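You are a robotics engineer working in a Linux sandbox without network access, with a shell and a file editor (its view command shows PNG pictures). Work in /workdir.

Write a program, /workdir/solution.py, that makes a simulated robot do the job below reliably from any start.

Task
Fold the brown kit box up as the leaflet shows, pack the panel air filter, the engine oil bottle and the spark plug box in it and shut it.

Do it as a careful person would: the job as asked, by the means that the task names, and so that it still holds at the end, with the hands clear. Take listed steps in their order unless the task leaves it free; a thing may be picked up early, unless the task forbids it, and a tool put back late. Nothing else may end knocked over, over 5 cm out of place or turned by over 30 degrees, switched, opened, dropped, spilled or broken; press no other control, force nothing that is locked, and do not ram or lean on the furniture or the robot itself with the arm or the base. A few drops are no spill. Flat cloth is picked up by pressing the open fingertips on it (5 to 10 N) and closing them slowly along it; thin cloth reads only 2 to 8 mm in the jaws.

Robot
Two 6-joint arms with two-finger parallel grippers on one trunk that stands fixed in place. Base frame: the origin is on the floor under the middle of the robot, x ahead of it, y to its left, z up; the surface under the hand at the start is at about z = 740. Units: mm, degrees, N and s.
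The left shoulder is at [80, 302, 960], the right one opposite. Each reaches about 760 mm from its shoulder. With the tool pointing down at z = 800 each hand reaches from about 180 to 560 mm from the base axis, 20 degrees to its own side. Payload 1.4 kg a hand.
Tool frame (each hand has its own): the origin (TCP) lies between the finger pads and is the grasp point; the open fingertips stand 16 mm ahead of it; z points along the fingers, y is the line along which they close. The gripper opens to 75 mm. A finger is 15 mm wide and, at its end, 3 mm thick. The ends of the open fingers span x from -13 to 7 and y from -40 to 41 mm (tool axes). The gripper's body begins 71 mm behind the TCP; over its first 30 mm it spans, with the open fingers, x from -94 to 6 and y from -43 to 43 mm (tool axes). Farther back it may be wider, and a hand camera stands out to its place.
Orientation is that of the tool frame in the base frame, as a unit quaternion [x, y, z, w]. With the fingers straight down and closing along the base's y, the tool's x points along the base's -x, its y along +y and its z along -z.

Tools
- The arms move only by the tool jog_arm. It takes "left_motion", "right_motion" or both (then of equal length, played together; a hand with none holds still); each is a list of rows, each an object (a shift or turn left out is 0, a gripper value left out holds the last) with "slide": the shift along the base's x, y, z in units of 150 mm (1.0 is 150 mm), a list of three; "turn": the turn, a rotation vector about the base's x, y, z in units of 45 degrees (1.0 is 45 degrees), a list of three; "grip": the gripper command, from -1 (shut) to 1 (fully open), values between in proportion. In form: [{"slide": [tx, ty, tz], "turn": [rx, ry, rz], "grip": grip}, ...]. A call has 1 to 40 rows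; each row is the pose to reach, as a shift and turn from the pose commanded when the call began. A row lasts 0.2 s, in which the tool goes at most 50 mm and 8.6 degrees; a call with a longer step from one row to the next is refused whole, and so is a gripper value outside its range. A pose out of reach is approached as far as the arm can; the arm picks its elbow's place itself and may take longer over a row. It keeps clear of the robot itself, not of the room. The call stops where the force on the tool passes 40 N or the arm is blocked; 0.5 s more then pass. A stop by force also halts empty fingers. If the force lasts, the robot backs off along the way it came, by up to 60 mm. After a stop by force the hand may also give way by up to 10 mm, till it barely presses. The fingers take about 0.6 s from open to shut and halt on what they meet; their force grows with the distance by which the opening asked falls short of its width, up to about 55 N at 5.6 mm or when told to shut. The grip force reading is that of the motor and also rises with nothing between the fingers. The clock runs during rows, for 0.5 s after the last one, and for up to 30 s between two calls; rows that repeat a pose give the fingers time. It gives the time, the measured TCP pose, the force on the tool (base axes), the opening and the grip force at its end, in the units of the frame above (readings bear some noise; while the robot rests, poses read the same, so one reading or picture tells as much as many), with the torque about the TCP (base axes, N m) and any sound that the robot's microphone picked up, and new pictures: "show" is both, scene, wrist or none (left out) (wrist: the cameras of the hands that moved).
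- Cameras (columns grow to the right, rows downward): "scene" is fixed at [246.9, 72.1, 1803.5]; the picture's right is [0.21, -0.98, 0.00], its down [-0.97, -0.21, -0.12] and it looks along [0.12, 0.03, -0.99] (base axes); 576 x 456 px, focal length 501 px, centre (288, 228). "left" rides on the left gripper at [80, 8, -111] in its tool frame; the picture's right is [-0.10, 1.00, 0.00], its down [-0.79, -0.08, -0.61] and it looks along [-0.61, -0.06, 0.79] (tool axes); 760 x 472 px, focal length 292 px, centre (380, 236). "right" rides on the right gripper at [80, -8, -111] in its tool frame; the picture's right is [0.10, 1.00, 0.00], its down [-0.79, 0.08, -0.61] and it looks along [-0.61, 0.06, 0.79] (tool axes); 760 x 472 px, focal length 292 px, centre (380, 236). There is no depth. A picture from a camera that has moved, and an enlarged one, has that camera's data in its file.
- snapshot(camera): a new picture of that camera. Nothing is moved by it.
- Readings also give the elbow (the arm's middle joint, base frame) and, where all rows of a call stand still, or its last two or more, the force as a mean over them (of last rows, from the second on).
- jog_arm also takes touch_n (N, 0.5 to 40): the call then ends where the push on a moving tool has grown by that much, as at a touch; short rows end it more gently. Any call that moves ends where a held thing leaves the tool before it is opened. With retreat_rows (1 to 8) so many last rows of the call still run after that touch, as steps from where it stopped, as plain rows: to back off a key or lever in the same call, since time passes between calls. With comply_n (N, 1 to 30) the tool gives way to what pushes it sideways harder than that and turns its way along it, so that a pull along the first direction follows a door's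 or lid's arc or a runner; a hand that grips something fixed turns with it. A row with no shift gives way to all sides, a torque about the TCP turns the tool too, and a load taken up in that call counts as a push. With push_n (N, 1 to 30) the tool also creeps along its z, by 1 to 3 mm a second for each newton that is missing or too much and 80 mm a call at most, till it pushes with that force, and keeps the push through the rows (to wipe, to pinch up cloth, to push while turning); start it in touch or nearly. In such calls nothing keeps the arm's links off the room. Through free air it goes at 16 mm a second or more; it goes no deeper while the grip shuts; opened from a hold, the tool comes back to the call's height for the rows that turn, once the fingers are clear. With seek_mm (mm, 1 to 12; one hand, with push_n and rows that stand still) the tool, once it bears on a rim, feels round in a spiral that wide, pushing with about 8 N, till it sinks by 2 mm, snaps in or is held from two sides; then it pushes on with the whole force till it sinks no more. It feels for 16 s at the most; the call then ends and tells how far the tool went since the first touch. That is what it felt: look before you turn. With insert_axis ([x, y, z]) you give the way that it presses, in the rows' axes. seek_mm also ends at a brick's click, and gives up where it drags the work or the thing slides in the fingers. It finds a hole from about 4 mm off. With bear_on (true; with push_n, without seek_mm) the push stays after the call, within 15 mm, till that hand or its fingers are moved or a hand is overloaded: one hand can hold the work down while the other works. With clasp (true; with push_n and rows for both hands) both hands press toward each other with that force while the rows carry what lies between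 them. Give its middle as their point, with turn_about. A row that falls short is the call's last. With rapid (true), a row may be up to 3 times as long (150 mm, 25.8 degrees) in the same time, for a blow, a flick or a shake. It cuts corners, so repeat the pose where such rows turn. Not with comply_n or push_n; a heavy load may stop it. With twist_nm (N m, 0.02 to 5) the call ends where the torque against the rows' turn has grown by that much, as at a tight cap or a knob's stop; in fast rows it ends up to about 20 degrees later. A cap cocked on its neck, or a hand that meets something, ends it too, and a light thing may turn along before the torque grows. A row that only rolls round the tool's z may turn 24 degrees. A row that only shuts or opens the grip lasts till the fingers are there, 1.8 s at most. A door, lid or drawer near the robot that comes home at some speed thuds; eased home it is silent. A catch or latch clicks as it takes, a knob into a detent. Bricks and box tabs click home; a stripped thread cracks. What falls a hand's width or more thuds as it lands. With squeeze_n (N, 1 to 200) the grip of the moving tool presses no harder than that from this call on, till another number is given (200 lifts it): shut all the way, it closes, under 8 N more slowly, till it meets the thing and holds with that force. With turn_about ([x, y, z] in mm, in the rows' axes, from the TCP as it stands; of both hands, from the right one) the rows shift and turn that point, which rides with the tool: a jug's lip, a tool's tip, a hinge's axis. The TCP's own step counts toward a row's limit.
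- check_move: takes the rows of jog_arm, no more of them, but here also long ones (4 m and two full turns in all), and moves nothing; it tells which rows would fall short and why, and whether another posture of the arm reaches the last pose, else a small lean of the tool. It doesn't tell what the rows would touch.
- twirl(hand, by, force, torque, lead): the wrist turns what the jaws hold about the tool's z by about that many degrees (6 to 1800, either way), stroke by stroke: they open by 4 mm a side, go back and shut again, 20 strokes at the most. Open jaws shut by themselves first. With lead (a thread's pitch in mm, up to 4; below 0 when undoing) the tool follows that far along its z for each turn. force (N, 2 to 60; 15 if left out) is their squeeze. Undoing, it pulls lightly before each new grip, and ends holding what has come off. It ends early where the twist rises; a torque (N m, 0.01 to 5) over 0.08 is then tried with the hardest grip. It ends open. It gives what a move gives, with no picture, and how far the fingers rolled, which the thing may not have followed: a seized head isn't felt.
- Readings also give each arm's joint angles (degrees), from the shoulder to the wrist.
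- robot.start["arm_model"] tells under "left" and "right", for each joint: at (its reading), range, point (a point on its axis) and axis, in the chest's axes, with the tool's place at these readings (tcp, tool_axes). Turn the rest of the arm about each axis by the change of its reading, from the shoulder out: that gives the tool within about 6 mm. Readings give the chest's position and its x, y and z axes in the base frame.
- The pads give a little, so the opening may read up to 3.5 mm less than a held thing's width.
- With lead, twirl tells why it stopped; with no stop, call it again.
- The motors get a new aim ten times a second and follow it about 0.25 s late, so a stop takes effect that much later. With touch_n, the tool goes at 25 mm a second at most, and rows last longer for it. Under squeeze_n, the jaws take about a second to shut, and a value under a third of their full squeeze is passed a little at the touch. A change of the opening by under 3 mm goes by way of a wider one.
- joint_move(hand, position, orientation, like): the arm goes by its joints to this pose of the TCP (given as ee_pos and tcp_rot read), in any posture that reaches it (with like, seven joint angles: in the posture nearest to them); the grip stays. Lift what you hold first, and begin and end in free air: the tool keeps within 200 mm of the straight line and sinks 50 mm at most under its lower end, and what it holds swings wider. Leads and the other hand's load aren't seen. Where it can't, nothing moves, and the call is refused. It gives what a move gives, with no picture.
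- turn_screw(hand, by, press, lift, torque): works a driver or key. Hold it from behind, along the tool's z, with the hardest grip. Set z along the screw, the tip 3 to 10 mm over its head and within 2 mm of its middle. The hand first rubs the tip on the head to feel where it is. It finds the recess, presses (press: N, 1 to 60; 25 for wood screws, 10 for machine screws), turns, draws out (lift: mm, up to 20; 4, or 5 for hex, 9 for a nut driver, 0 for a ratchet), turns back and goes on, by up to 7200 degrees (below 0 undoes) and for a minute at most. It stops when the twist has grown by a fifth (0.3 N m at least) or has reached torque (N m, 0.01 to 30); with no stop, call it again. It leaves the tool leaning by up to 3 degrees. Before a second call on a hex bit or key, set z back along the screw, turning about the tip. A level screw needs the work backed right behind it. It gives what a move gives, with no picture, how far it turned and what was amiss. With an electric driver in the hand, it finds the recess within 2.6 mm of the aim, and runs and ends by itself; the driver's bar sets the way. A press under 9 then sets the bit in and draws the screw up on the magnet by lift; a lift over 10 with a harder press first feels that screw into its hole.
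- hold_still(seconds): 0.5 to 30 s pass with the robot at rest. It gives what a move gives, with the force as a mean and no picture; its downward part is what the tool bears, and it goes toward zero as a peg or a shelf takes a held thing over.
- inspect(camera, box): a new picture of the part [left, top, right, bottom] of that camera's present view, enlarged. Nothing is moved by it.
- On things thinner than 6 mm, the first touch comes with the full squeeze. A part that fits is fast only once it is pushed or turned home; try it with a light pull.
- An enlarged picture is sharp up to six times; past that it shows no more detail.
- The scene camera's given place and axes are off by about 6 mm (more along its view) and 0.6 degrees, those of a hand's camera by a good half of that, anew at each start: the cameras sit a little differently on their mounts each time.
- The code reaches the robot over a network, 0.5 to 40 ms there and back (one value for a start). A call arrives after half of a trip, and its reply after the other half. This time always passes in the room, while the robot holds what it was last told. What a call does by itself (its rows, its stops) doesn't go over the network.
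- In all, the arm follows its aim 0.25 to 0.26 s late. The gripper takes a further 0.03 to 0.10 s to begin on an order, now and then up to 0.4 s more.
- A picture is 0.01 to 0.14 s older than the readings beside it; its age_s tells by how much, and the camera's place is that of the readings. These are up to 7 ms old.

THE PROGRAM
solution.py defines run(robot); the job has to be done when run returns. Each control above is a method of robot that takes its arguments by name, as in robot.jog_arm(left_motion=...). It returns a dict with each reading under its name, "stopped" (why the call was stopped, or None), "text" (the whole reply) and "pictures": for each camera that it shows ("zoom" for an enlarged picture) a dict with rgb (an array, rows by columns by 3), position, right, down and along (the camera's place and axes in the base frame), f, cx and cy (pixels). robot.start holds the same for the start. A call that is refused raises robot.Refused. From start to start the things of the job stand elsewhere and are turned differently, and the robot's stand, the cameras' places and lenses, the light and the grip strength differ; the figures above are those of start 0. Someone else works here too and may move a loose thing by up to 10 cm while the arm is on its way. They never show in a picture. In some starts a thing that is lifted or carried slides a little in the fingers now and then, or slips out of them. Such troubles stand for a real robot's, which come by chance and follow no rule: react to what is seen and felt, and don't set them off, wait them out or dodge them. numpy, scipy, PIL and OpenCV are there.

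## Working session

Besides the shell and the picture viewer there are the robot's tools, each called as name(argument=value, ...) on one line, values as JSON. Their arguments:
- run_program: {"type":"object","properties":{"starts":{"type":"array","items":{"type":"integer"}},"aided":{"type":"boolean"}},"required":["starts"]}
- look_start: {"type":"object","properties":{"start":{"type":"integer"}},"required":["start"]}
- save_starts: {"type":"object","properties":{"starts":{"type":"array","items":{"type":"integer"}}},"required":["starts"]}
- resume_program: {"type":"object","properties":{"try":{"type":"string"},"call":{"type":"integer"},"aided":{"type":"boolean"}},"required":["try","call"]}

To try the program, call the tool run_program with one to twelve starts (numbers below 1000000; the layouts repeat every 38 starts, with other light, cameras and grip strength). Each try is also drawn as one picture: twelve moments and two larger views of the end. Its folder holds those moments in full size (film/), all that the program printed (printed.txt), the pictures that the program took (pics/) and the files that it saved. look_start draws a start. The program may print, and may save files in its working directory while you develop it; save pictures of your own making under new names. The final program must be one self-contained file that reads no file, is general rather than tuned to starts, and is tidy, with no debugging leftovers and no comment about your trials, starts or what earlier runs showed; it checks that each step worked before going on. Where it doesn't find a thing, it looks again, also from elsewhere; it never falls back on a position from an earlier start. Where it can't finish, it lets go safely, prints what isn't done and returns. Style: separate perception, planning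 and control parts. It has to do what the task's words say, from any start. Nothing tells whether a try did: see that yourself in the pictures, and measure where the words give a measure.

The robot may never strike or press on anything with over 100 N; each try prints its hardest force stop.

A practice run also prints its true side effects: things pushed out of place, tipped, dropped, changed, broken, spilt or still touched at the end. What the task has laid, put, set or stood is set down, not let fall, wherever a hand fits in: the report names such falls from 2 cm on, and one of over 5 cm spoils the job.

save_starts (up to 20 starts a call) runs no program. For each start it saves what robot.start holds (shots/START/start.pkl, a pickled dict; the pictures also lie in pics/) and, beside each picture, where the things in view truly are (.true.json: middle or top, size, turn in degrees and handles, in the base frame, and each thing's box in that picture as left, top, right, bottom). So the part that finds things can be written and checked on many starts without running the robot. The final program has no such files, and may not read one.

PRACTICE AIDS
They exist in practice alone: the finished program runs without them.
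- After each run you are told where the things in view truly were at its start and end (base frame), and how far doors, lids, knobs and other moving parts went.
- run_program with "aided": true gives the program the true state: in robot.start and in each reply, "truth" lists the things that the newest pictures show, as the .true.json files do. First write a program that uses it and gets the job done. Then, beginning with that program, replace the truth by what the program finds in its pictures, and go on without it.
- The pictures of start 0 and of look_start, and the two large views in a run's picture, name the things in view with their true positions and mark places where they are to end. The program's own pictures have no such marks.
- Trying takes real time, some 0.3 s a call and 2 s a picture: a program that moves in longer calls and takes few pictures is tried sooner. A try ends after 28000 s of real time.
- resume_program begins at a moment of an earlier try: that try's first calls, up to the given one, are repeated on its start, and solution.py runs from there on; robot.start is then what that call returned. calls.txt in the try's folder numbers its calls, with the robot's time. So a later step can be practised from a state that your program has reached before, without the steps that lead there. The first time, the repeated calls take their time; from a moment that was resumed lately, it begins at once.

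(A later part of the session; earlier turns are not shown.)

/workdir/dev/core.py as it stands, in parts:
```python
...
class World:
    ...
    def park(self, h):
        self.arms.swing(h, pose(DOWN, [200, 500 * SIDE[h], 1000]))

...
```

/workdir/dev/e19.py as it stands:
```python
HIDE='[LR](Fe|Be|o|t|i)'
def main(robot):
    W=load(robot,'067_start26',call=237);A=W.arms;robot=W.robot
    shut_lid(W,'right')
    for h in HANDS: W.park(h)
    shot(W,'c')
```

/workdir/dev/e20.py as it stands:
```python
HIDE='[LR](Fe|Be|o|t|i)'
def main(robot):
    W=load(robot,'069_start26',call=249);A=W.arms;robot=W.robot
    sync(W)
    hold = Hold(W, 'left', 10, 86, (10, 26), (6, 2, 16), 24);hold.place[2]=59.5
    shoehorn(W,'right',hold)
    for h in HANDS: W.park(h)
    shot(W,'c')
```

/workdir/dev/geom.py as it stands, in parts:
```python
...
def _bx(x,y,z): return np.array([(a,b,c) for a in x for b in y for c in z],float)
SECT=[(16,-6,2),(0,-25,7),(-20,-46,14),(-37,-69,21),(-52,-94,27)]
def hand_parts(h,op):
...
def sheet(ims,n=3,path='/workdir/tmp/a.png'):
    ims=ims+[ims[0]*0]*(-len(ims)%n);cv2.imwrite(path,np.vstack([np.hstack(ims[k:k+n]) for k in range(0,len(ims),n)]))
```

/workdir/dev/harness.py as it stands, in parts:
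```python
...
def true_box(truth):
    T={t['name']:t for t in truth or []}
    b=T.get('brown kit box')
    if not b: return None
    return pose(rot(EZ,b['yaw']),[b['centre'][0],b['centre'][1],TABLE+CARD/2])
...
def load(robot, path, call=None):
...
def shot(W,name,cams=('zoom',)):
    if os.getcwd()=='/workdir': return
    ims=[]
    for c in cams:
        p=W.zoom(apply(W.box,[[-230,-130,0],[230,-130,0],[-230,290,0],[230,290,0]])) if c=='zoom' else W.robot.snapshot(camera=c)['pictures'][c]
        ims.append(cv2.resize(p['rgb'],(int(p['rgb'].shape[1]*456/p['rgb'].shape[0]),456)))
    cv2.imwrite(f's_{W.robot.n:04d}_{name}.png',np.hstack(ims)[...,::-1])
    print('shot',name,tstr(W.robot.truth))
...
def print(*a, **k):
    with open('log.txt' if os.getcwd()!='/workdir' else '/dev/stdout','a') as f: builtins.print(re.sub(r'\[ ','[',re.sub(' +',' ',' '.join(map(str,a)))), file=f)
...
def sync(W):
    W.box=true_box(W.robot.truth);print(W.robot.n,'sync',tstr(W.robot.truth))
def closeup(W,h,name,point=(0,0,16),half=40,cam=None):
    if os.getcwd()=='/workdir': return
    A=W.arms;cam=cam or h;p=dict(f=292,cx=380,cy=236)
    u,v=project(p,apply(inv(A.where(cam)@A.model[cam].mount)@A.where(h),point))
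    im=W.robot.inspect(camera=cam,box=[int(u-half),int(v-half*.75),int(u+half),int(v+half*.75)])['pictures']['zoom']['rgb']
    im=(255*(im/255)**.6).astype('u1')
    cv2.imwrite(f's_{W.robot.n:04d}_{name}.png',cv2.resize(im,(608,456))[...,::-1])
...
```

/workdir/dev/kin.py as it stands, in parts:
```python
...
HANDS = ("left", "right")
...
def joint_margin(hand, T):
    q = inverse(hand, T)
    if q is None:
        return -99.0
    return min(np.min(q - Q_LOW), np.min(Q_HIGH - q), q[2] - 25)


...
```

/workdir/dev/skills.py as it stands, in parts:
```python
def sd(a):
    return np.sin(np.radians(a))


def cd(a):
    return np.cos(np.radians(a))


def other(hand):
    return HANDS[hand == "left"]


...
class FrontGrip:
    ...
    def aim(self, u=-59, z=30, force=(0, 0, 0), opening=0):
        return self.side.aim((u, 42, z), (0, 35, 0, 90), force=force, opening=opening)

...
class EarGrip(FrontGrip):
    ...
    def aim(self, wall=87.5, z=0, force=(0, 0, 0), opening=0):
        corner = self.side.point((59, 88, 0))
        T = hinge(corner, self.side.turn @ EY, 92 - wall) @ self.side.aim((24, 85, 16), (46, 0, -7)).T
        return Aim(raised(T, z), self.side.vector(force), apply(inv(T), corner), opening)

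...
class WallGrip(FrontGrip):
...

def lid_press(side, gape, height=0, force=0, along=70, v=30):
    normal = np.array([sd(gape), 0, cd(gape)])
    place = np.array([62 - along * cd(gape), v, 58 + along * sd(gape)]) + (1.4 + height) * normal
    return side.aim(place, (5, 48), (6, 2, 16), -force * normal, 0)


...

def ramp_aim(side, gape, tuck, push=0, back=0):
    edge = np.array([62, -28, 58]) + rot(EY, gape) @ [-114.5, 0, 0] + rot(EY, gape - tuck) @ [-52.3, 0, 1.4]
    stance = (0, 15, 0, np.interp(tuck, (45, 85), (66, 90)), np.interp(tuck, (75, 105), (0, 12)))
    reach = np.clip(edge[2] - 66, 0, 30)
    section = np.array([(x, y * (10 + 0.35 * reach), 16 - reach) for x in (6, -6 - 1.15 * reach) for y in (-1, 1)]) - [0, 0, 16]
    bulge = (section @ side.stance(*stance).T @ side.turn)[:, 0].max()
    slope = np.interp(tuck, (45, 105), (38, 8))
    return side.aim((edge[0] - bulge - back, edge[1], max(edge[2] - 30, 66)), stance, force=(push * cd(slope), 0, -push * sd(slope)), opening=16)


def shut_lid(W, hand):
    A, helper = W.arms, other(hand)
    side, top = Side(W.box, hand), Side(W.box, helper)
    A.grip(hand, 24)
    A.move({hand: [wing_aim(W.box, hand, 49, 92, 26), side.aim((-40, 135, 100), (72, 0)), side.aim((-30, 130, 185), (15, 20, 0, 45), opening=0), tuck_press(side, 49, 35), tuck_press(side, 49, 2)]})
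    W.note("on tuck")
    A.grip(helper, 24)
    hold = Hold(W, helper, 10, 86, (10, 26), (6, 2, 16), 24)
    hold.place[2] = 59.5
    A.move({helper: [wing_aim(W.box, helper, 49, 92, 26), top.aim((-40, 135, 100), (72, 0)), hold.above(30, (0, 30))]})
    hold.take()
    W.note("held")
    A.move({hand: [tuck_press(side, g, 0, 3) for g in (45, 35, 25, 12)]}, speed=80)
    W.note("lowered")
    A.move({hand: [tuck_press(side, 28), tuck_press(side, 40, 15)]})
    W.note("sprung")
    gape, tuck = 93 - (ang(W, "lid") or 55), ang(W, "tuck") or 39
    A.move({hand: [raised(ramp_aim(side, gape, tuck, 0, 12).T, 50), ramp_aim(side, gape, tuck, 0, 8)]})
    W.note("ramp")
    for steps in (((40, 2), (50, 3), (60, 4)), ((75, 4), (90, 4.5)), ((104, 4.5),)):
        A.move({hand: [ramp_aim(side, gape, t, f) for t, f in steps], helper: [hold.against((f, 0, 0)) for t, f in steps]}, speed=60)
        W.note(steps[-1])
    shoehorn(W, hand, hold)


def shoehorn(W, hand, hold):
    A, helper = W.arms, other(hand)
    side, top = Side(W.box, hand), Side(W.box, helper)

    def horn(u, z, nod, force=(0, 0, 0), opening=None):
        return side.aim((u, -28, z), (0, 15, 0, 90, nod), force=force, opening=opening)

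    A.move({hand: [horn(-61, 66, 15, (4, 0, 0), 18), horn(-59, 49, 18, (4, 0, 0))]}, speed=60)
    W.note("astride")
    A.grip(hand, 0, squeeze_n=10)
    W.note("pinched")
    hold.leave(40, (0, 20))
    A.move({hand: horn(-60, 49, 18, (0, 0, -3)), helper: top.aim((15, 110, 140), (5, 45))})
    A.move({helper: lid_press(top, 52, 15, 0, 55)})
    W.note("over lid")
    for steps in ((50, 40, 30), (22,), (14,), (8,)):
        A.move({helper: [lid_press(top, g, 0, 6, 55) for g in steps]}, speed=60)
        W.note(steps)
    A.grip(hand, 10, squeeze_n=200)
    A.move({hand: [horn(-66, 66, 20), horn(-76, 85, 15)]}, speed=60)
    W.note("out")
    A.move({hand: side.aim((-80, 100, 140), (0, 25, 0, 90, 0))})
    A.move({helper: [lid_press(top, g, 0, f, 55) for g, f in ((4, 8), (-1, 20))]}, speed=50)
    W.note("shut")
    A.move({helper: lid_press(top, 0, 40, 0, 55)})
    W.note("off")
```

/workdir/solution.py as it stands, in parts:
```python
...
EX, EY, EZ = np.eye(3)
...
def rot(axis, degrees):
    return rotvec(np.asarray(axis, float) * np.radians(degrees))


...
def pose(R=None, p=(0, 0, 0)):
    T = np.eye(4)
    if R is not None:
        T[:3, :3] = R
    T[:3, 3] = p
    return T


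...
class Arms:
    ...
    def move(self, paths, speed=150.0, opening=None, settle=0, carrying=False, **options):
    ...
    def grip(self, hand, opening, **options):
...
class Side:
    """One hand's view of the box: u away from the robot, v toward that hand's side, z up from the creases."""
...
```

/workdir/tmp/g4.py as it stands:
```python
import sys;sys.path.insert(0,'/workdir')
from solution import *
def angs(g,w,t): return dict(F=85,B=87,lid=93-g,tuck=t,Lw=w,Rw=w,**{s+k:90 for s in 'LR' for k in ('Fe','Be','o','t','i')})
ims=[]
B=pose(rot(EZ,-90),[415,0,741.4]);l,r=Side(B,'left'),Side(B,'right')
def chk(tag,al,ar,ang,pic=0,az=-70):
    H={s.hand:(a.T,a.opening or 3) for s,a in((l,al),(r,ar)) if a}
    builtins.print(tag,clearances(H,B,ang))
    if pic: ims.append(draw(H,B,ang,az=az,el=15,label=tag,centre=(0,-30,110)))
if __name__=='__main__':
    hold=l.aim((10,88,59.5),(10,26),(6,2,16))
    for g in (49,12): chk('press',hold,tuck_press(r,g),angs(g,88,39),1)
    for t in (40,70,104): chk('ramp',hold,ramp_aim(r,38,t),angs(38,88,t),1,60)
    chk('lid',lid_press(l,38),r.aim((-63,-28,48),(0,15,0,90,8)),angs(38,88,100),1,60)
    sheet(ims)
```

```bash
cd /workdir; ./lg
```

```text
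runs/070_start26
249 sync box [416, 5, 743] -88 t1 F=85 B=86 lid=43 tuck=91 Lw=86 Rw=86
250 astride l e[0 2 -3] F[-2 2 -21] o0.0 r e[10 2 13] F[8 -2 -18] o17.6 box [416, 5, 741] -88 t0 F=88 B=86 lid=40 tuck=94 Lw=86 Rw=86
251 pinched l e[-1 2 -3] F[-2 1 -21] o0.0 r e[13 2 7] F[5 -2 -10] o0.0 box [416, 5, 741] -88 t0 F=91 B=86 lid=40 tuck=63 Lw=86 Rw=86
254 over lid l e[-1 -1 0] F[5 -1 0] o0.0 r e[10 -3 5] F[-2 2 -4] o0.0 box [418, 6, 742] -88 t0 F=91 B=86 lid=41 tuck=62 Lw=86 Rw=86
255 (50, 40, 30) l e[21 -3 10] F[-7 -1 -9] o0.0 r e[9 -3 5] F[0 1 -6] o0.0 box [416, 6, 741] -88 t0 F=91 B=86 lid=42 tuck=61 Lw=86 Rw=86
256 (22,) l e[29 -5 13] F[-7 -2 -12] o0.0 r e[9 -3 5] F[0 1 -6] o0.0 box [416, 6, 741] -88 t0 F=91 B=86 lid=42 tuck=61 Lw=86 Rw=86
257 (14,) l e[34 -6 14] F[-6 0 -12] o0.0 r e[9 -2 5] F[0 1 -4] o0.0 box [416, 6, 741] -88 t0 F=91 B=86 lid=42 tuck=61 Lw=86 Rw=86
258 (8,) l e[39 -6 15] F[-9 0 -10] o0.0 r e[8 -2 4] F[1 0 -4] o0.0 box [416, 6, 741] -88 t0 F=91 B=86 lid=42 tuck=61 Lw=86 Rw=86
260 out l e[9 5 -8] F[-1 -1 -4] o0.0 r e[-1 1 0] F[1 0 0] o9.9 box [370, 5, 742] -85 t0 F=86 B=86 lid=21 tuck=66 Lw=52 Rw=62
262 shut l e[0 33 -43] F[1 0 0] o0.0 r e[0 -1 2] F[-3 2 0] o10.1 box [396, -43, 741] -60 t0 F=86 B=86 lid=21 tuck=46 Lw=52 Rw=61
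263 off l e[2 2 -1] F[-2 0 2] o0.0 r e[0 0 1] F[-2 1 0] o10.1 box [396, -43, 741] -60 t0 F=86 B=86 lid=21 tuck=46 Lw=52 Rw=61
shot c box [396, -43, 741] -60 t0 
last call 266
real 42
```

```bash
cd /workdir; python3 - <<'E'
s=open('dev/skills.py').read()
a=s.index('def ramp_aim')
b=s.index('def shut_lid')
s=s[:a]+'''def ramp_aim(side, gape, tuck, push=0, back=0):
    edge = np.array([63, -28, 58]) + rot(EY, gape) @ [-114.5, 0, 0] + rot(EY, gape - tuck) @ [-52.3, 0, 1.4]
    stance = (0, 15, 0, np.interp(tuck, (45, 85), (70, 90)), np.interp(tuck, (85, 105), (0, 5)))
    reach = np.interp(tuck, (40, 105), (13, 17))
    slope = np.interp(tuck, (45, 105), (38, 15))
    place = (edge[0] - back - np.interp(stance[3], (70, 90), (15, 7)), edge[1], max(edge[2] - reach, 64))
    return side.aim(place, stance, (0, 15, 16), (push * cd(slope), 0, -push * sd(slope)), 30)


'''+s[b:]
s=s.replace('''    def horn(u, z, nod, force=(0, 0, 0), opening=None):
        return side.aim((u, -28, z), (0, 15, 0, 90, nod), force=force, opening=opening)

    A.move({hand: [horn(-61, 66, 15, (4, 0, 0), 18), horn(-59, 49, 18, (4, 0, 0))]}, speed=60)
''','''    def horn(u, z, nod, force=(0, 0, 0), opening=0):
        return side.aim((u, -28, z), (0, 15, 0, 90, nod), (0, opening / 2, 16), force, opening)

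    A.move({hand: [horn(-55, 49, 16, (3, 0, 0), 30)]}, speed=60)
    W.note("down")
    A.move({hand: [horn(-57, 49, 16, (2, 0, 0), 12)]}, speed=60, settle=1)
''').replace('horn(-60, 49, 18, (0, 0, -3))','horn(-62, 49, 16, (0, 0, -3))').replace('[horn(-66, 66, 20), horn(-76, 85, 15)]','[horn(-62, 66, 18, opening=12), horn(-72, 85, 15, opening=12)]').replace('A.grip(hand, 10, squeeze_n=200)','A.grip(hand, 12, squeeze_n=200)').replace('gape, tuck = 93 -','gape, tuck = 94 -')
s=s.replace('''    W.note("sprung")
''','''    W.note("sprung")
    ramp(W, hand, hold)


def ramp(W, hand, hold):
    A, helper = W.arms, other(hand)
    side, top = Side(W.box, hand), Side(W.box, helper)
''')
open('dev/skills.py','w').write(s)
s=open('dev/harness.py').read()
s=s.replace("    W.box=true_box(W.robot.truth);print(W.robot.n,'sync'","    B=true_box(W.robot.truth);W.box=W.box if B is None else B;print(W.robot.n,'sync'")
open('dev/harness.py','w').write(s)
E
sed -i 's/call=249/call=245/;s/shoehorn/ramp/' dev/e20.py; ./mk dev/e20.py; sed -i 's/r.aim((-63,-28,48),(0,15,0,90,8))/r.aim((-62,-28,49),(0,15,0,90,16))/' tmp/g4.py; python3 tmp/g4.py; python3 -c "
from solution import *
B=pose(rot(EZ,-90),[415,0,741.4]);r=Side(B,'right');print(ramp_aim(r,38,104).T[:3,3]-B[:3,3])"
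```

```text
dry ok 26 s
press l:lid(body=4) l:Lw(f+0=3 f-0=-1 f-1=1 f-2=4) l:Lo(f+0=2) l:Lt(f+0=-1 f-0=2) l:Li(f+0=2 f-0=3) r:tuck(f+0=0 f-0=1)
press l:lid(f-0=2) l:Lw(f+0=4 f-0=-1) l:Lo(f+0=2) l:Lt(f+0=-1 f-0=2) l:Li(f+0=2 f-0=3) r:tuck(f+0=2 f-0=-1) ARMS body-f-3=21
ramp l:Lw(f+0=3 f-0=-1 f-1=1) l:Lo(f+0=2) l:Lt(f+0=-1 f-0=2) l:Li(f+0=2 f-0=3) r:tuck(f-0=3)
ramp l:Lw(f+0=3 f-0=-1 f-1=1) l:Lo(f+0=2) l:Lt(f+0=-1 f-0=2) l:Li(f+0=2 f-0=3) r:tuck(f-0=1 f-1=2)
ramp l:Lw(f+0=3 f-0=-1 f-1=1) l:Lo(f+0=2) l:Lt(f+0=-1 f-0=2) l:Li(f+0=2 f-0=3) r:tuck(f-0=0 f-1=-0 f-2=2) ARMS cam-f+3=25
lid l:lid(f+0=-1 f+1=4 f-0=2) r:F(f+0=-1 f-0=-0) r:tuck(f-1=3 f-2=3) ARMS cam-body=18
[-73. 23.9 78.5]
```

resume_program(try="069_start26", call=245, aided=true)

```text
start 26: the program ran to its end; ended at 415 s after 23 calls; force stops 0; side effects: none; picture: runs/071_start26/film.png
truly, at the start (base frame, mm): brown kit box middle [351.0, -29.0, 741.0], turned -103.0 degrees; panel air filter middle [518.0, 199.0, 750.0], turned 10.0 degrees; brown kit box inside top [355.0, -29.0, 743.0], turned -103.0 degrees; engine oil bottle middle [455.0, -308.0, 752.0], turned 67.0 degrees; spark plug box middle [294.0, 295.0, 752.0], turned -84.0 degrees; brown kit box right outer wall middle [324.0, -148.0, 741.0], turned to -0.0 degrees (shut 90.0, open 0.0); brown kit box right wall top middle [317.0, -180.0, 741.0], turned to 0.0 degrees (shut 90.0, open 0.0); brown kit box right front ear middle [241.0, -123.0, 741.0], turned to -0.0 degrees (shut 90.0, open 0.0); brown kit box right inner wall middle [310.0, -211.0, 741.0], turned to 0.0 degrees (shut 90.0, open 0.0); brown kit box right back ear middle [410.0, -161.0, 741.0], turned to 0.0 degrees (shut 90.0, open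 0.0); brown kit box front wall middle [265.0, -10.0, 741.0], turned to 0.0 degrees (shut 90.0, open 0.0); brown kit box back wall middle [437.0, -48.0, 741.0], turned to -0.0 degrees (shut 90.0, open 0.0); brown kit box left front ear middle [292.0, 104.0, 741.0], turned to -0.0 degrees (shut 90.0, open 0.0); brown kit box right lid wing middle [500.0, -168.0, 741.0], turned to 0.0 degrees (shut 90.0, open 0.0); brown kit box lid middle [521.0, -67.0, 741.0], turned to -0.0 degrees (shut 90.0, open 0.0); brown kit box left outer wall middle [378.0, 91.0, 741.0], turned to -0.0 degrees (shut 90.0, open 0.0)
truly, at the end (base frame, mm): brown kit box middle [416.0, -45.0, 741.0], turned -47.0 degrees; panel air filter middle [519.0, 238.0, 750.0], turned -2.0 degrees; engine oil bottle middle [447.0, -327.0, 752.0], turned 72.0 degrees; spark plug box middle [294.0, 295.0, 752.0], turned -84.0 degrees
truly, parts that move: brown kit box right outer wall turns from 90 (shut) to 0 (open) degrees: -0 at the start, -0 to 89.5 on the way, 89.5 at the end; brown kit box right wall top turns from 90 (shut) to 0 (open) degrees: 0 at the start, 0 to 81.4 on the way, 81.4 at the end; brown kit box right front ear turns from 90 (shut) to 0 (open) degrees: -0 at the start, -0 to 89.5 on the way, 89.5 at the end; brown kit box right inner wall turns from 90 (shut) to 0 (open) degrees: 0 at the start, 0 to 0 on the way, 0 at the end; brown kit box right back ear turns from 90 (shut) to 0 (open) degrees: 0 at the start, 0 to 0 on the way, 0 at the end; brown kit box front wall turns from 90 (shut) to 0 (open) degrees: 0 at the start, 0 to 85.4 on the way, 83.8 at the end; brown kit box back wall turns from 90 (shut) to 0 (open) degrees: -0 at the start, -0 to 86.4 on the way, 86.4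 at the end; brown kit box left front ear turns from 90 (shut) to 0 (open) degrees: -0 at the start, -0 to 89.6 on the way, 89.5 at the end
```

```bash
cd /workdir; ./lg
```

```text
runs/071_start26
245 sync box [416, 5, 742] -88 t0 F=85 B=86 lid=56 tuck=39 Lw=88 Rw=88
246 ramp l e[2 2 -1] F[-1 1 -21] o0.0 r e[2 0 0] F[0 0 -2] o30.4 box [416, 5, 742] -88 t0 F=85 B=86 lid=56 tuck=39 Lw=88 Rw=88
247 (60, 4) l e[-2 4 -3] F[-1 -1 -22] o0.0 r e[5 1 -1] F[3 0 -3] o30.2 box [416, 5, 741] -88 t0 F=85 B=86 lid=56 tuck=56 Lw=88 Rw=88
248 (90, 4.5) l e[-1 3 -3] F[-3 0 -23] o0.0 r e[2 3 0] F[3 0 -2] o30.0 box [416, 5, 741] -88 t0 F=85 B=86 lid=56 tuck=87 Lw=88 Rw=88
249 (104, 4.5) l e[-1 3 -2] F[-3 0 -24] o0.0 r e[4 3 0] F[3 -1 -2] o30.2 box [416, 5, 741] -88 t0 F=85 B=86 lid=55 tuck=102 Lw=88 Rw=88
250 down l e[-2 4 -3] F[-2 -1 -23] o0.0 r e[6 2 2] F[0 1 -1] o30.2 box [416, 5, 741] -88 t0 F=85 B=86 lid=59 tuck=104 Lw=88 Rw=88
251 astride l e[-2 4 -3] F[-2 0 -22] o0.0 r e[0 3 0] F[5 -2 -1] o12.2 box [416, 5, 741] -88 t0 F=85 B=86 lid=59 tuck=96 Lw=88 Rw=88
252 pinched l e[-2 4 -3] F[-2 0 -23] o0.0 r e[2 2 1] F[3 -1 -2] o3.8 box [416, 5, 741] -88 t0 F=85 B=86 lid=59 tuck=93 Lw=88 Rw=88
255 over lid l e[-2 -2 1] F[5 -1 0] o0.0 r e[-1 1 -1] F[2 0 -2] o2.9 box [420, 7, 746] -87 t4 F=84 B=86 lid=59 tuck=94 Lw=88 Rw=88
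256 (50, 40, 30) l e[6 0 1] F[-6 -1 -6] o0.0 r e[0 1 0] F[1 -1 -3] o3.6 box [417, 7, 741] -86 t0 F=84 B=86 lid=60 tuck=92 Lw=88 Rw=88
257 (22,) l e[10 -2 5] F[-3 -2 -10] o0.0 r e[0 1 0] F[1 0 -4] o3.6 box [417, 7, 741] -86 t0 F=84 B=86 lid=61 tuck=92 Lw=88 Rw=88
258 (14,) l e[17 -5 11] F[-4 -2 -12] o0.0 r e[0 1 0] F[1 0 -2] o3.6 box [417, 7, 741] -86 t0 F=84 B=86 lid=61 tuck=92 Lw=88 Rw=88
259 (8,) l e[21 -7 14] F[-4 -1 -14] o0.0 r e[0 1 0] F[1 0 -3] o3.6 box [417, 7, 741] -86 t0 F=84 B=86 lid=61 tuck=92 Lw=88 Rw=88
261 out l e[18 -7 12] F[-5 0 -11] o0.0 r e[-18 5 -7] F[5 -1 3] o12.2 box [406, 5, 742] -85 t0 F=84 B=86 lid=58 tuck=62 Lw=88 Rw=88
263 shut l e[0 33 -42] F[0 0 -1] o0.0 r e[0 1 1] F[0 0 1] o12.6 box [416, -45, 741] -47 t0 F=84 B=86 lid=42 tuck=54 Lw=86 Rw=86
264 off l e[1 1 -2] F[0 0 1] o0.0 r e[0 1 1] F[0 0 2] o12.6 box [416, -45, 741] -47 t0 F=84 B=86 lid=42 tuck=54 Lw=86 Rw=86
shot c box [416, -45, 741] -47 t0 
last call 267
real 56
```

```bash
cd /workdir; cat > dev/e21.py <<'E'
HIDE='[LR](Fe|Be|o|t|i)'
def main(robot):
    W=load(robot,'071_start26',call=259);A=W.arms;robot=W.robot
    closeup(W,'right','r',point=(0,0,0),half=90)
    closeup(W,'right','r2',point=(6,5,-10),half=40)
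    closeup(W,'right','l',half=120,cam='left')
    closeup(W,'left','l2',half=120)
E
./mk dev/e21.py
```

```text
dry ok 0 s
```

resume_program(try="071_start26", call=259, aided=true)

```text
start 26: the program ran to its end; ended at 406 s after 4 calls; force stops 0; side effects: kit box front is still touched; kit box lid is still touched; kit box flap is still touched; picture: runs/072_start26/film.png
truly, at the start (base frame, mm): brown kit box middle [351.0, -29.0, 741.0], turned -103.0 degrees; panel air filter middle [518.0, 199.0, 750.0], turned 10.0 degrees; brown kit box inside top [355.0, -29.0, 743.0], turned -103.0 degrees; engine oil bottle middle [455.0, -308.0, 752.0], turned 67.0 degrees; spark plug box middle [294.0, 295.0, 752.0], turned -84.0 degrees; brown kit box right outer wall middle [324.0, -148.0, 741.0], turned to -0.0 degrees (shut 90.0, open 0.0); brown kit box right wall top middle [317.0, -180.0, 741.0], turned to 0.0 degrees (shut 90.0, open 0.0); brown kit box right front ear middle [241.0, -123.0, 741.0], turned to -0.0 degrees (shut 90.0, open 0.0); brown kit box right inner wall middle [310.0, -211.0, 741.0], turned to 0.0 degrees (shut 90.0, open 0.0); brown kit box right back ear middle [410.0, -161.0, 741.0], turned to 0.0 degrees (shut 90.0, open 0.0); brown kit box front wall middle [265.0, -10.0, 741.0], turned to 0.0 degrees (shut 90.0, open 0.0); brown kit box back wall middle [437.0, -48.0, 741.0], turned to -0.0 degrees (shut 90.0, open 0.0); brown kit box left front ear middle [292.0, 104.0, 741.0], turned to -0.0 degrees (shut 90.0, open 0.0); brown kit box right lid wing middle [500.0, -168.0, 741.0], turned to 0.0 degrees (shut 90.0, open 0.0); brown kit box lid middle [521.0, -67.0, 741.0], turned to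 -0.0 degrees (shut 90.0, open 0.0); brown kit box left outer wall middle [378.0, 91.0, 741.0], turned to -0.0 degrees (shut 90.0, open 0.0)
truly, at the end (base frame, mm): brown kit box middle [417.0, 7.0, 741.0], turned -86.0 degrees; panel air filter middle [519.0, 238.0, 750.0], turned -2.0 degrees; engine oil bottle middle [447.0, -327.0, 752.0], turned 72.0 degrees; spark plug box middle [294.0, 295.0, 752.0], turned -84.0 degrees; brown kit box lid middle [431.0, 8.0, 830.0], turned to 61.2 degrees (shut 90.0, open 0.0); brown kit box front wall middle [355.0, 3.0, 770.0], turned to 83.8 degrees (shut 90.0, open 0.0); brown kit box tuck flap middle [370.0, 4.0, 839.0], turned to 92.1 degrees (shut 90.0, open 0.0); brown kit box left lid wing middle [413.0, 90.0, 813.0], turned to 87.9 degrees (shut 90.0, open 0.0); brown kit box left wall top middle [411.0, 98.0, 800.0], turned to 87.0 degrees (shut 90.0, open 0.0); brown kit box left front ear middle [375.0, 95.0, 772.0], turned to 89.5 degrees (shut 90.0, open 0.0); brown kit box left inner wall middle [411.0, 94.0, 771.0], turned to 92.3 degrees (shut 90.0, open 0.0); brown kit box left outer wall middle [411.0, 101.0, 771.0], turned to 89.5 degrees (shut 90.0, open 0.0); brown kit box right lid wing middle [424.0, -75.0, 813.0], turned to 87.9 degrees (shut 90.0, open 0.0); brown kit box right wall top middle [423.0, -83.0, 800.0], turned to 81.4 degrees (shut 90.0, open 0.0); brown kit box right outer wall middle [423.0, -86.0, 771.0], turned to 89.5 degrees (shut 90.0, open 0.0); box leaflet middle [792.0, 50.0, 873.0], turned -91.0 degrees
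truly, parts that move: brown kit box right outer wall turns from 90 (shut) to 0 (open) degrees: -0 at the start, -0 to 89.5 on the way, 89.5 at the end; brown kit box right wall top turns from 90 (shut) to 0 (open) degrees: 0 at the start, 0 to 81.4 on the way, 81.4 at the end; brown kit box right front ear turns from 90 (shut) to 0 (open) degrees: -0 at the start, -0 to -0 on the way, -0 at the end; brown kit box right inner wall turns from 90 (shut) to 0 (open) degrees: 0 at the start, 0 to 0 on the way, 0 at the end; brown kit box right back ear turns from 90 (shut) to 0 (open) degrees: 0 at the start, 0 to 0 on the way, 0 at the end; brown kit box front wall turns from 90 (shut) to 0 (open) degrees: 0 at the start, 0 to 85.4 on the way, 83.8 at the end; brown kit box back wall turns from 90 (shut) to 0 (open) degrees: -0 at the start, -0 to 86.4 on the way, 86.4 at the end; brown kit box left front ear turns from 90 (shut) to 0 (open) degrees: -0 at the start, -0 to 89.6 on the way, 89.5 at the end
```

```bash
cd /workdir; ./lg
```

```text
runs/072_start26
run:1162 main:1206 closeup:1186 g:1104 call:67 _answer:53 Refused('-188 is not a number from 0 to 472')
last call 261
real 2
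```

View /workdir/tmp/a.png

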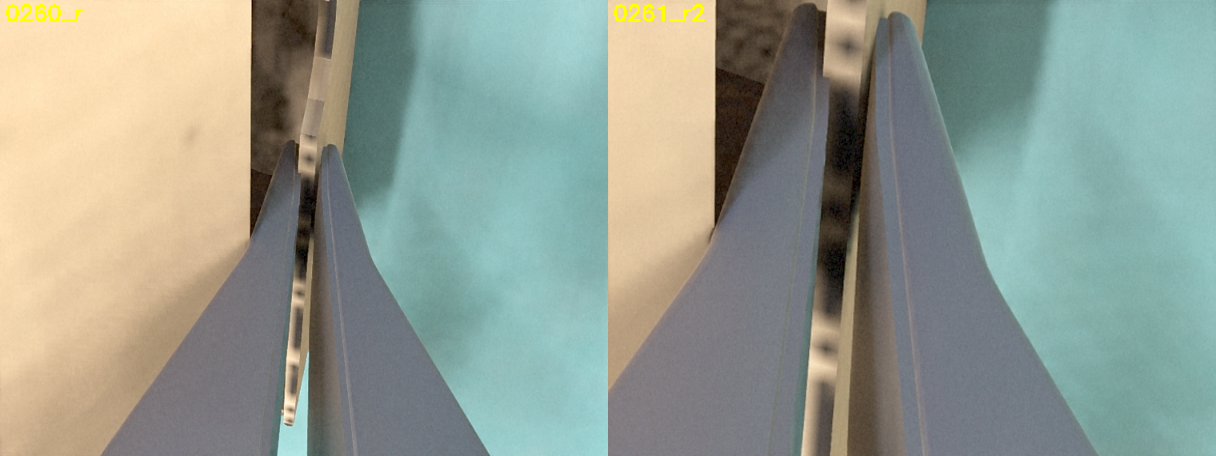

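```bash
cd /workdir; python3 - <<'E'
s=open('dev/skills.py').read()
s=s.replace('for g in (45, 35, 25, 12)]','for g in (45, 35, 25, 12, 4)]').replace('horn(-55, 49, 16,','horn(-56, 50, 8,').replace('horn(-57, 49, 16,','horn(-58, 50, 8,').replace('horn(-62, 49, 16,','horn(-62, 50, 8,').replace('[horn(-62, 66, 18, opening=12), horn(-72, 85, 15, opening=12)]','[horn(-62, 66, 12, opening=12), horn(-72, 85, 12, opening=12)]')
s=s.replace('lid_press(top, 52, 15, 0, 55)','lid_press(top, 38, 15, 0, 55)').replace('((50, 40, 30), (22,)','((34, 28), (22,)').replace('max(edge[2] - reach, 64)','max(edge[2] - reach, 62)')
open('dev/skills.py','w').write(s)
E
./mk dev/e19.py
```

```text
! 240 left margin 6 plate 46 [ 52.   36.  152.1 -82.4 142.9  18.7]
! 241 left margin 7 plate 18 [ 57.   32.8 156.2 -80.7 147.6  22.1]
dry ok 41 s
```

resume_program(try="067_start26", call=237, aided=true)

```text
start 26: the program ran to its end; ended at 416 s after 31 calls; force stops 0; side effects: none; picture: runs/073_start26/film.png
truly, at the start (base frame, mm): brown kit box middle [351.0, -29.0, 741.0], turned -103.0 degrees; panel air filter middle [518.0, 199.0, 750.0], turned 10.0 degrees; brown kit box inside top [355.0, -29.0, 743.0], turned -103.0 degrees; engine oil bottle middle [455.0, -308.0, 752.0], turned 67.0 degrees; spark plug box middle [294.0, 295.0, 752.0], turned -84.0 degrees; brown kit box right outer wall middle [324.0, -148.0, 741.0], turned to -0.0 degrees (shut 90.0, open 0.0); brown kit box right wall top middle [317.0, -180.0, 741.0], turned to 0.0 degrees (shut 90.0, open 0.0); brown kit box right front ear middle [241.0, -123.0, 741.0], turned to -0.0 degrees (shut 90.0, open 0.0); brown kit box right inner wall middle [310.0, -211.0, 741.0], turned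 to 0.0 degrees (shut 90.0, open 0.0); brown kit box right back ear middle [410.0, -161.0, 741.0], turned to 0.0 degrees (shut 90.0, open 0.0); brown kit box front wall middle [265.0, -10.0, 741.0], turned to 0.0 degrees (shut 90.0, open 0.0); brown kit box back wall middle [437.0, -48.0, 741.0], turned to -0.0 degrees (shut 90.0, open 0.0); brown kit box left front ear middle [292.0, 104.0, 741.0], turned to -0.0 degrees (shut 90.0, open 0.0); brown kit box right lid wing middle [500.0, -168.0, 741.0], turned to 0.0 degrees (shut 90.0, open 0.0); brown kit box lid middle [521.0, -67.0, 741.0], turned to -0.0 degrees (shut 90.0, open 0.0); brown kit box left outer wall middle [378.0, 91.0, 741.0], turned to -0.0 degrees (shut 90.0, open 0.0)
truly, at the end (base frame, mm): brown kit box middle [420.0, -45.0, 741.0], turned -42.0 degrees; panel air filter middle [519.0, 238.0, 750.0], turned -2.0 degrees; engine oil bottle middle [447.0, -327.0, 752.0], turned 72.0 degrees; spark plug box middle [294.0, 295.0, 752.0], turned -84.0 degrees
truly, parts that move: brown kit box right outer wall turns from 90 (shut) to 0 (open) degrees: -0 at the start, -0 to 89.5 on the way, 89.5 at the end; brown kit box right wall top turns from 90 (shut) to 0 (open) degrees: 0 at the start, 0 to 81.4 on the way, 81.4 at the end; brown kit box right front ear turns from 90 (shut) to 0 (open) degrees: -0 at the start, -0 to 89.5 on the way, 89.5 at the end; brown kit box right inner wall turns from 90 (shut) to 0 (open) degrees: 0 at the start, 0 to 0 on the way, 0 at the end; brown kit box right back ear turns from 90 (shut) to 0 (open) degrees: 0 at the start, 0 to 0 on the way, 0 at the end; brown kit box front wall turns from 90 (shut) to 0 (open) degrees: 0 at the start, 0 to 85.4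 on the way, 83.8 at the end; brown kit box back wall turns from 90 (shut) to 0 (open) degrees: -0 at the start, -0 to 86.4 on the way, 86.3 at the end; brown kit box left front ear turns from 90 (shut) to 0 (open) degrees: -0 at the start, -0 to 89.5 on the way, 89.5 at the end
```

```bash
cd /workdir; ./lg
```

```text
runs/073_start26
239 on tuck l e[-1 1 -1] F[1 0 -2] o2.1 r e[0 -1 1] F[-1 1 -3] o0.0 box [415, 7, 742] -88 t0 F=85 B=86 lid=44 tuck=34 Lw=91 Rw=86
243 held l e[1 2 -1] F[0 1 -22] o0.0 r e[0 -1 0] F[0 0 -2] o0.0 box [415, 5, 741] -88 t0 F=85 B=86 lid=43 tuck=38 Lw=86 Rw=86
244 lowered l e[1 3 -2] F[0 0 -21] o0.0 r e[1 0 0] F[1 -1 -4] o0.0 box [415, 5, 741] -88 t0 F=85 B=86 lid=87 tuck=46 Lw=88 Rw=89
245 sprung l e[1 2 -1] F[1 0 -22] o0.0 r e[-2 2 -1] F[4 -3 1] o0.0 box [415, 5, 741] -88 t0 F=85 B=86 lid=64 tuck=39 Lw=88 Rw=88
246 ramp l e[1 2 -1] F[1 1 -22] o0.0 r e[0 0 0] F[0 0 -2] o30.0 box [415, 5, 741] -88 t0 F=85 B=86 lid=64 tuck=39 Lw=88 Rw=88
247 (60, 4) l e[-2 3 -3] F[0 1 -21] o0.0 r e[5 1 -2] F[3 0 -2] o29.8 box [415, 5, 742] -88 t0 F=85 B=86 lid=64 tuck=55 Lw=88 Rw=88
248 (90, 4.5) l e[0 2 -2] F[-4 1 -22] o0.0 r e[2 3 -1] F[4 0 -2] o29.6 box [415, 5, 742] -88 t0 F=85 B=86 lid=61 tuck=84 Lw=88 Rw=88
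249 (104, 4.5) l e[-1 2 -2] F[-2 1 -22] o0.0 r e[3 2 -1] F[3 1 -1] o29.6 box [415, 5, 741] -88 t0 F=85 B=86 lid=58 tuck=98 Lw=88 Rw=88
250 down l e[-1 2 -3] F[-2 1 -21] o0.0 r e[5 2 2] F[0 2 -2] o29.8 box [415, 5, 741] -88 t0 F=85 B=86 lid=61 tuck=104 Lw=88 Rw=88
251 astride l e[-2 2 -3] F[-2 1 -21] o0.0 r e[0 3 0] F[5 -3 -1] o11.5 box [415, 5, 741] -88 t0 F=84 B=86 lid=62 tuck=97 Lw=88 Rw=88
252 pinched l e[-1 2 -3] F[-3 1 -21] o0.0 r e[4 2 0] F[1 0 -1] o2.5 box [415, 5, 742] -88 t0 F=84 B=86 lid=62 tuck=95 Lw=88 Rw=88
255 over lid l e[1 -1 1] F[0 0 0] o0.0 r e[2 0 0] F[-2 3 -4] o2.3 box [416, 6, 742] -88 t0 F=84 B=86 lid=62 tuck=96 Lw=88 Rw=88
256 (34, 28) l e[7 0 2] F[-5 -1 -7] o0.0 r e[2 0 0] F[-1 2 -5] o2.3 box [416, 6, 741] -88 t0 F=84 B=86 lid=62 tuck=95 Lw=88 Rw=88
257 (22,) l e[11 -2 5] F[-4 -3 -10] o0.0 r e[2 0 0] F[-1 2 -5] o2.3 box [416, 6, 741] -88 t0 F=84 B=86 lid=62 tuck=95 Lw=88 Rw=88
258 (14,) l e[15 -5 11] F[-3 -1 -13] o0.0 r e[2 1 0] F[-1 1 -4] o2.3 box [416, 6, 741] -88 t0 F=84 B=86 lid=62 tuck=95 Lw=88 Rw=88
259 (8,) l e[21 -7 15] F[-4 -2 -14] o0.0 r e[2 1 0] F[-1 1 -4] o2.3 box [416, 6, 741] -88 t0 F=84 B=86 lid=62 tuck=95 Lw=88 Rw=88
261 out l e[17 -3 5] F[-2 0 -8] o0.0 r e[-11 5 -5] F[2 2 2] o12.2 box [391, 3, 742] -86 t0 F=84 B=86 lid=51 tuck=86 Lw=88 Rw=88
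263 shut l e[1 33 -42] F[0 -1 -2] o0.0 r e[-1 1 1] F[1 -1 1] o12.4 box [420, -45, 741] -42 t0 F=84 B=86 lid=50 tuck=52 Lw=88 Rw=88
264 off l e[1 2 -2] F[0 0 2] o0.0 r e[-1 1 1] F[1 -1 1] o12.4 box [420, -45, 741] -42 t0 F=84 B=86 lid=50 tuck=52 Lw=88 Rw=88
shot c box [420, -45, 741] -42 t0 
last call 267
real 89
```

```bash
cd /workdir; cat > tmp/g5.py <<'E'
from g4 import *
def lp(side,gape,st,along=85,v=40):
    place = np.array([63 - along * cd(gape), v, 58 + along * sd(gape)])+1.4*np.array([sd(gape), 0, cd(gape)])
    return side.aim(place,st,(6,2,16))
for st in ((5,48),(-5,48),(5,48,-20),(0,45,0,30),(0,35,0,90,-15),(0,55,0,60,-10)):
  for g in (32,12):
    a=lp(l,g,st);chk(f'{st} {g} {joint_margin("left",a.T):.0f}',a,r.aim((-62,-25,50),(0,28,0,90,8)),angs(g,88,92),g==32,20)
sheet(ims)
E
cd tmp; python3 g5.py
```

```text
(5, 48) 32 45 l:lid(f+0=-0 f-0=3) r:F(f+0=-1 f+1=3 f-0=1 f-1=3) r:lid(body=-1) r:tuck(f-0=-1 f-1=-1 f-2=-1 f-3=-1 body=-1) ARMS f-3-body=20
(5, 48) 12 46 l:lid(f+0=-1 f-0=3) r:F(f+0=-1 f+1=3 f-0=1 f-1=3) r:lid(f-1=1 f-2=0) r:tuck(f-0=0 f-1=-1 f-2=-1) ARMS body-body=7
(-5, 48) 32 41 l:lid(f+0=-0 f-0=3) r:F(f+0=-1 f+1=3 f-0=1 f-1=3) r:lid(body=-1) r:tuck(f-0=-1 f-1=-1 f-2=-1 f-3=-1 body=-1)
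(-5, 48) 12 41 l:lid(f+0=-1 f-0=3) r:F(f+0=-1 f+1=3 f-0=1 f-1=3) r:lid(f-1=1 f-2=0) r:tuck(f-0=0 f-1=-1 f-2=-1) ARMS body-body=20
(5, 48, -20) 32 51 l:lid(f+0=-1 f+1=2 f-0=3) r:F(f+0=-1 f+1=3 f-0=1 f-1=3) r:lid(body=-1) r:tuck(f-0=-1 f-1=-1 f-2=-1 f-3=-1 body=-1) ARMS body-body=7
(5, 48, -20) 12 46 l:lid(f+0=-1 f-0=3) r:F(f+0=-1 f+1=3 f-0=1 f-1=3) r:lid(f-1=1 f-2=0) r:tuck(f-0=0 f-1=-1 f-2=-1) ARMS body-body=1
(0, 45, 0, 30) 32 47 l:lid(f+0=0 f-0=1) r:F(f+0=-1 f+1=3 f-0=1 f-1=3) r:lid(body=-1) r:tuck(f-0=-1 f-1=-1 f-2=-1 f-3=-1 body=-1) ARMS body-body=6
(0, 45, 0, 30) 12 47 l:lid(f+0=-1 f-0=2) r:F(f+0=-1 f+1=3 f-0=1 f-1=3) r:lid(f-1=1 f-2=0) r:tuck(f-0=0 f-1=-1 f-2=-1) ARMS body-body=1
(0, 35, 0, 90, -15) 32 33 l:lid(f+0=0 f-0=-1) r:F(f+0=-1 f+1=3 f-0=1 f-1=3) r:lid(body=-1) r:tuck(f-0=-1 f-1=-1 f-2=-1 f-3=-1 body=-1) ARMS body-j5=2
(0, 35, 0, 90, -15) 12 40 l:lid(f+0=0 f-0=0) r:F(f+0=-1 f+1=3 f-0=1 f-1=3) r:lid(f-1=1 f-2=0) r:tuck(f-0=0 f-1=-1 f-2=-1) ARMS body-body=0
(0, 55, 0, 60, -10) 32 34 l:lid(f+0=0 f-0=1) r:F(f+0=-1 f+1=3 f-0=1 f-1=3) r:lid(body=-1) r:tuck(f-0=-1 f-1=-1 f-2=-1 f-3=-1 body=-1) ARMS body-body=12
(0, 55, 0, 60, -10) 12 34 l:lid(f+0=-0 f-0=2) r:F(f+0=-1 f+1=3 f-0=1 f-1=3) r:lid(f-1=1 f-2=0) r:tuck(f-0=0 f-1=-1 f-2=-1) ARMS body-body=3
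```

```bash
cd /workdir; python3 - <<'E'
s=open('dev/skills.py').read()
s=s.replace('along=70, v=30):','along=78, v=42):').replace('place, (5, 48), (6, 2, 16), -force','place, (-8, 52), (6, 2, 16), -force')
a=s.index('    A.move({helper: lid_press(top, 38, 15')
s=s[:a]+'''    press_home(W, hand)


def press_home(W, hand):
    A, helper = W.arms, other(hand)
    side, top = Side(W.box, hand), Side(W.box, helper)

    def horn(u, z, nod, force=(0, 0, 0), opening=0):
        return side.aim((u, -28, z), (0, 15, 0, 90, nod), (0, opening / 2, 16), force, opening)

    A.move({helper: lid_press(top, 36, 15)})
    W.note("over lid")
    for steps in (((33, 0), (31, 10)), ((26, 12),), ((20, 12),), ((14, 12),), ((9, 12),)):
        A.move({helper: [lid_press(top, g, 0, f) for g, f in steps]}, speed=60)
        W.note(steps)
    A.grip(hand, 12, squeeze_n=200)
    A.move({hand: [horn(-62, 66, 12, opening=12), horn(-72, 85, 12, opening=12)]}, speed=60)
    W.note("out")
    A.move({hand: side.aim((-80, 100, 140), (0, 25, 0, 90, 0))})
    A.move({helper: [lid_press(top, g, 0, f) for g, f in ((4, 12), (-1, 22))]}, speed=50)
    W.note("shut")
    A.move({helper: lid_press(top, 0, 40)})
    W.note("off")
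'''
open('dev/skills.py','w').write(s)
s=open('dev/geom.py').read()
s=s.replace('SECT=[(16,-6,2),(0,-25,7),(-20,-46,14),(-37,-69,21),(-52,-94,27)]','SECT=[(16,-6,2),(0,-25,5),(-14,-40,7.5),(-37,-69,20),(-52,-94,27)]')
open('dev/geom.py','w').write(s)
E
cat > dev/e21.py <<'E'
HIDE='[LR](Fe|Be|o|t|i)'
def main(robot):
    W=load(robot,'073_start26',call=254);A=W.arms;robot=W.robot
    press_home(W,'right')
    for h in HANDS: W.park(h)
    shot(W,'c')
E
./mk dev/e21.py; cat > tmp/g5.py <<'E'
from g4 import *
for g in (32,20,9): chk(g,lid_press(l,g),r.aim((-62,-28,50),(0,15,0,90,8)),angs(g,88,92))
E
cd tmp; python3 g5.py
```

```text
dry ok 15 s
32 l:lid(f+0=-1 f-0=2) r:F(f+0=-1 f-0=1) r:lid(body=2) r:tuck(f-0=0 f-1=-1 f-2=-1 f-3=1 body=3)
20 l:lid(f+0=-1 f-0=3) r:F(f+0=-1 f-0=1) r:lid(f-2=4) r:tuck(f+0=0 f-0=-1 f-1=-0 f-2=2)
9 l:lid(f+0=-1 f-0=3) r:F(f+0=-1 f-0=1) r:tuck(f-0=2 f-1=4)
```

resume_program(try="073_start26", call=254, aided=true)

```text
start 26: the program ran to its end; ended at 416 s after 15 calls; force stops 0; side effects: none; picture: runs/074_start26/film.png
truly, at the start (base frame, mm): brown kit box middle [351.0, -29.0, 741.0], turned -103.0 degrees; panel air filter middle [518.0, 199.0, 750.0], turned 10.0 degrees; brown kit box inside top [355.0, -29.0, 743.0], turned -103.0 degrees; engine oil bottle middle [455.0, -308.0, 752.0], turned 67.0 degrees; spark plug box middle [294.0, 295.0, 752.0], turned -84.0 degrees; brown kit box right outer wall middle [324.0, -148.0, 741.0], turned to -0.0 degrees (shut 90.0, open 0.0); brown kit box right wall top middle [317.0, -180.0, 741.0], turned to 0.0 degrees (shut 90.0, open 0.0); brown kit box right front ear middle [241.0, -123.0, 741.0], turned to -0.0 degrees (shut 90.0, open 0.0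); brown kit box right inner wall middle [310.0, -211.0, 741.0], turned to 0.0 degrees (shut 90.0, open 0.0); brown kit box right back ear middle [410.0, -161.0, 741.0], turned to 0.0 degrees (shut 90.0, open 0.0); brown kit box front wall middle [265.0, -10.0, 741.0], turned to 0.0 degrees (shut 90.0, open 0.0); brown kit box back wall middle [437.0, -48.0, 741.0], turned to -0.0 degrees (shut 90.0, open 0.0); brown kit box left front ear middle [292.0, 104.0, 741.0], turned to -0.0 degrees (shut 90.0, open 0.0); brown kit box right lid wing middle [500.0, -168.0, 741.0], turned to 0.0 degrees (shut 90.0, open 0.0); brown kit box lid middle [521.0, -67.0, 741.0], turned to -0.0 degrees (shut 90.0, open 0.0); brown kit box left outer wall middle [378.0, 91.0, 741.0], turned to -0.0 degrees (shut 90.0, open 0.0)
truly, at the end (base frame, mm): panel air filter middle [519.0, 238.0, 750.0], turned -2.0 degrees; engine oil bottle middle [447.0, -327.0, 752.0], turned 72.0 degrees; spark plug box middle [294.0, 295.0, 752.0], turned -84.0 degrees
truly, parts that move: brown kit box right outer wall turns from 90 (shut) to 0 (open) degrees: -0 at the start, -0 to 89.5 on the way, 89.5 at the end; brown kit box right wall top turns from 90 (shut) to 0 (open) degrees: 0 at the start, 0 to 81.4 on the way, 81.4 at the end; brown kit box right front ear turns from 90 (shut) to 0 (open) degrees: -0 at the start, -0 to 89.5 on the way, 89.5 at the end; brown kit box right inner wall turns from 90 (shut) to 0 (open) degrees: 0 at the start, 0 to 0 on the way, 0 at the end; brown kit box right back ear turns from 90 (shut) to 0 (open) degrees: 0 at the start, 0 to 0 on the way, 0 at the end; brown kit box front wall turns from 90 (shut) to 0 (open) degrees: 0 at the start, 0 to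 85.4 on the way, 83.9 at the end; brown kit box back wall turns from 90 (shut) to 0 (open) degrees: -0 at the start, -0 to 86.4 on the way, 86.3 at the end; brown kit box left front ear turns from 90 (shut) to 0 (open) degrees: -0 at the start, -0 to 89.6 on the way, 89.6 at the end
```

```bash
cd /workdir; ./lg
```

```text
runs/074_start26
255 over lid l e[-1 0 1] F[5 0 -1] o0.0 r e[2 0 0] F[-2 2 -4] o2.3 box [416, 6, 742] -88 t0 F=84 B=86 lid=62 tuck=96 Lw=88 Rw=88
256 ((33, 0), (31, 10)) l e[1 1 -2] F[-6 -2 -7] o0.0 r e[2 0 0] F[-1 1 -5] o2.3 box [416, 6, 742] -88 t0 F=84 B=86 lid=64 tuck=96 Lw=88 Rw=88
257 ((26, 12),) l e[-5 6 -13] F[-1 1 -4] o0.0 r e[2 0 0] F[-2 2 -4] o2.3 box [416, 6, 742] -88 t0 F=84 B=86 lid=77 tuck=92 Lw=88 Rw=88
258 ((20, 12),) l e[-7 8 -17] F[1 1 -5] o0.0 r e[1 1 -1] F[-1 1 -3] o2.3 box [416, 6, 742] -88 t0 F=84 B=86 lid=86 tuck=90 Lw=89 Rw=89
259 ((14, 12),) l e[-4 10 -18] F[-1 0 -6] o0.0 r e[1 1 -1] F[-1 1 -3] o2.3 box [416, 6, 742] -88 t0 F=84 B=86 lid=92 tuck=86 Lw=89 Rw=89
260 ((9, 12),) l e[-3 9 -17] F[2 0 -7] o0.0 r e[2 1 -1] F[-2 2 -3] o2.3 box [416, 6, 741] -88 t0 F=84 B=86 lid=96 tuck=83 Lw=89 Rw=89
262 out l e[-3 9 -17] F[1 -1 -7] o0.0 r e[-1 2 -1] F[-1 -1 1] o12.4 box [416, 6, 741] -88 t0 F=84 B=86 lid=96 tuck=83 Lw=89 Rw=89
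264 shut l e[-1 7 -2] F[2 -7 -28] o0.0 r e[0 1 0] F[-2 0 0] o12.4 box [416, 6, 741] -88 t0 F=84 B=86 lid=96 tuck=83 Lw=89 Rw=89
265 off l e[0 1 0] F[2 0 0] o0.0 r e[0 0 0] F[-1 2 0] o12.4 box [416, 6, 741] -88 t0 F=84 B=86 lid=96 tuck=83 Lw=89 Rw=89
shot c box [416, 6, 741] -88 t0 
last call 268
real 34
```

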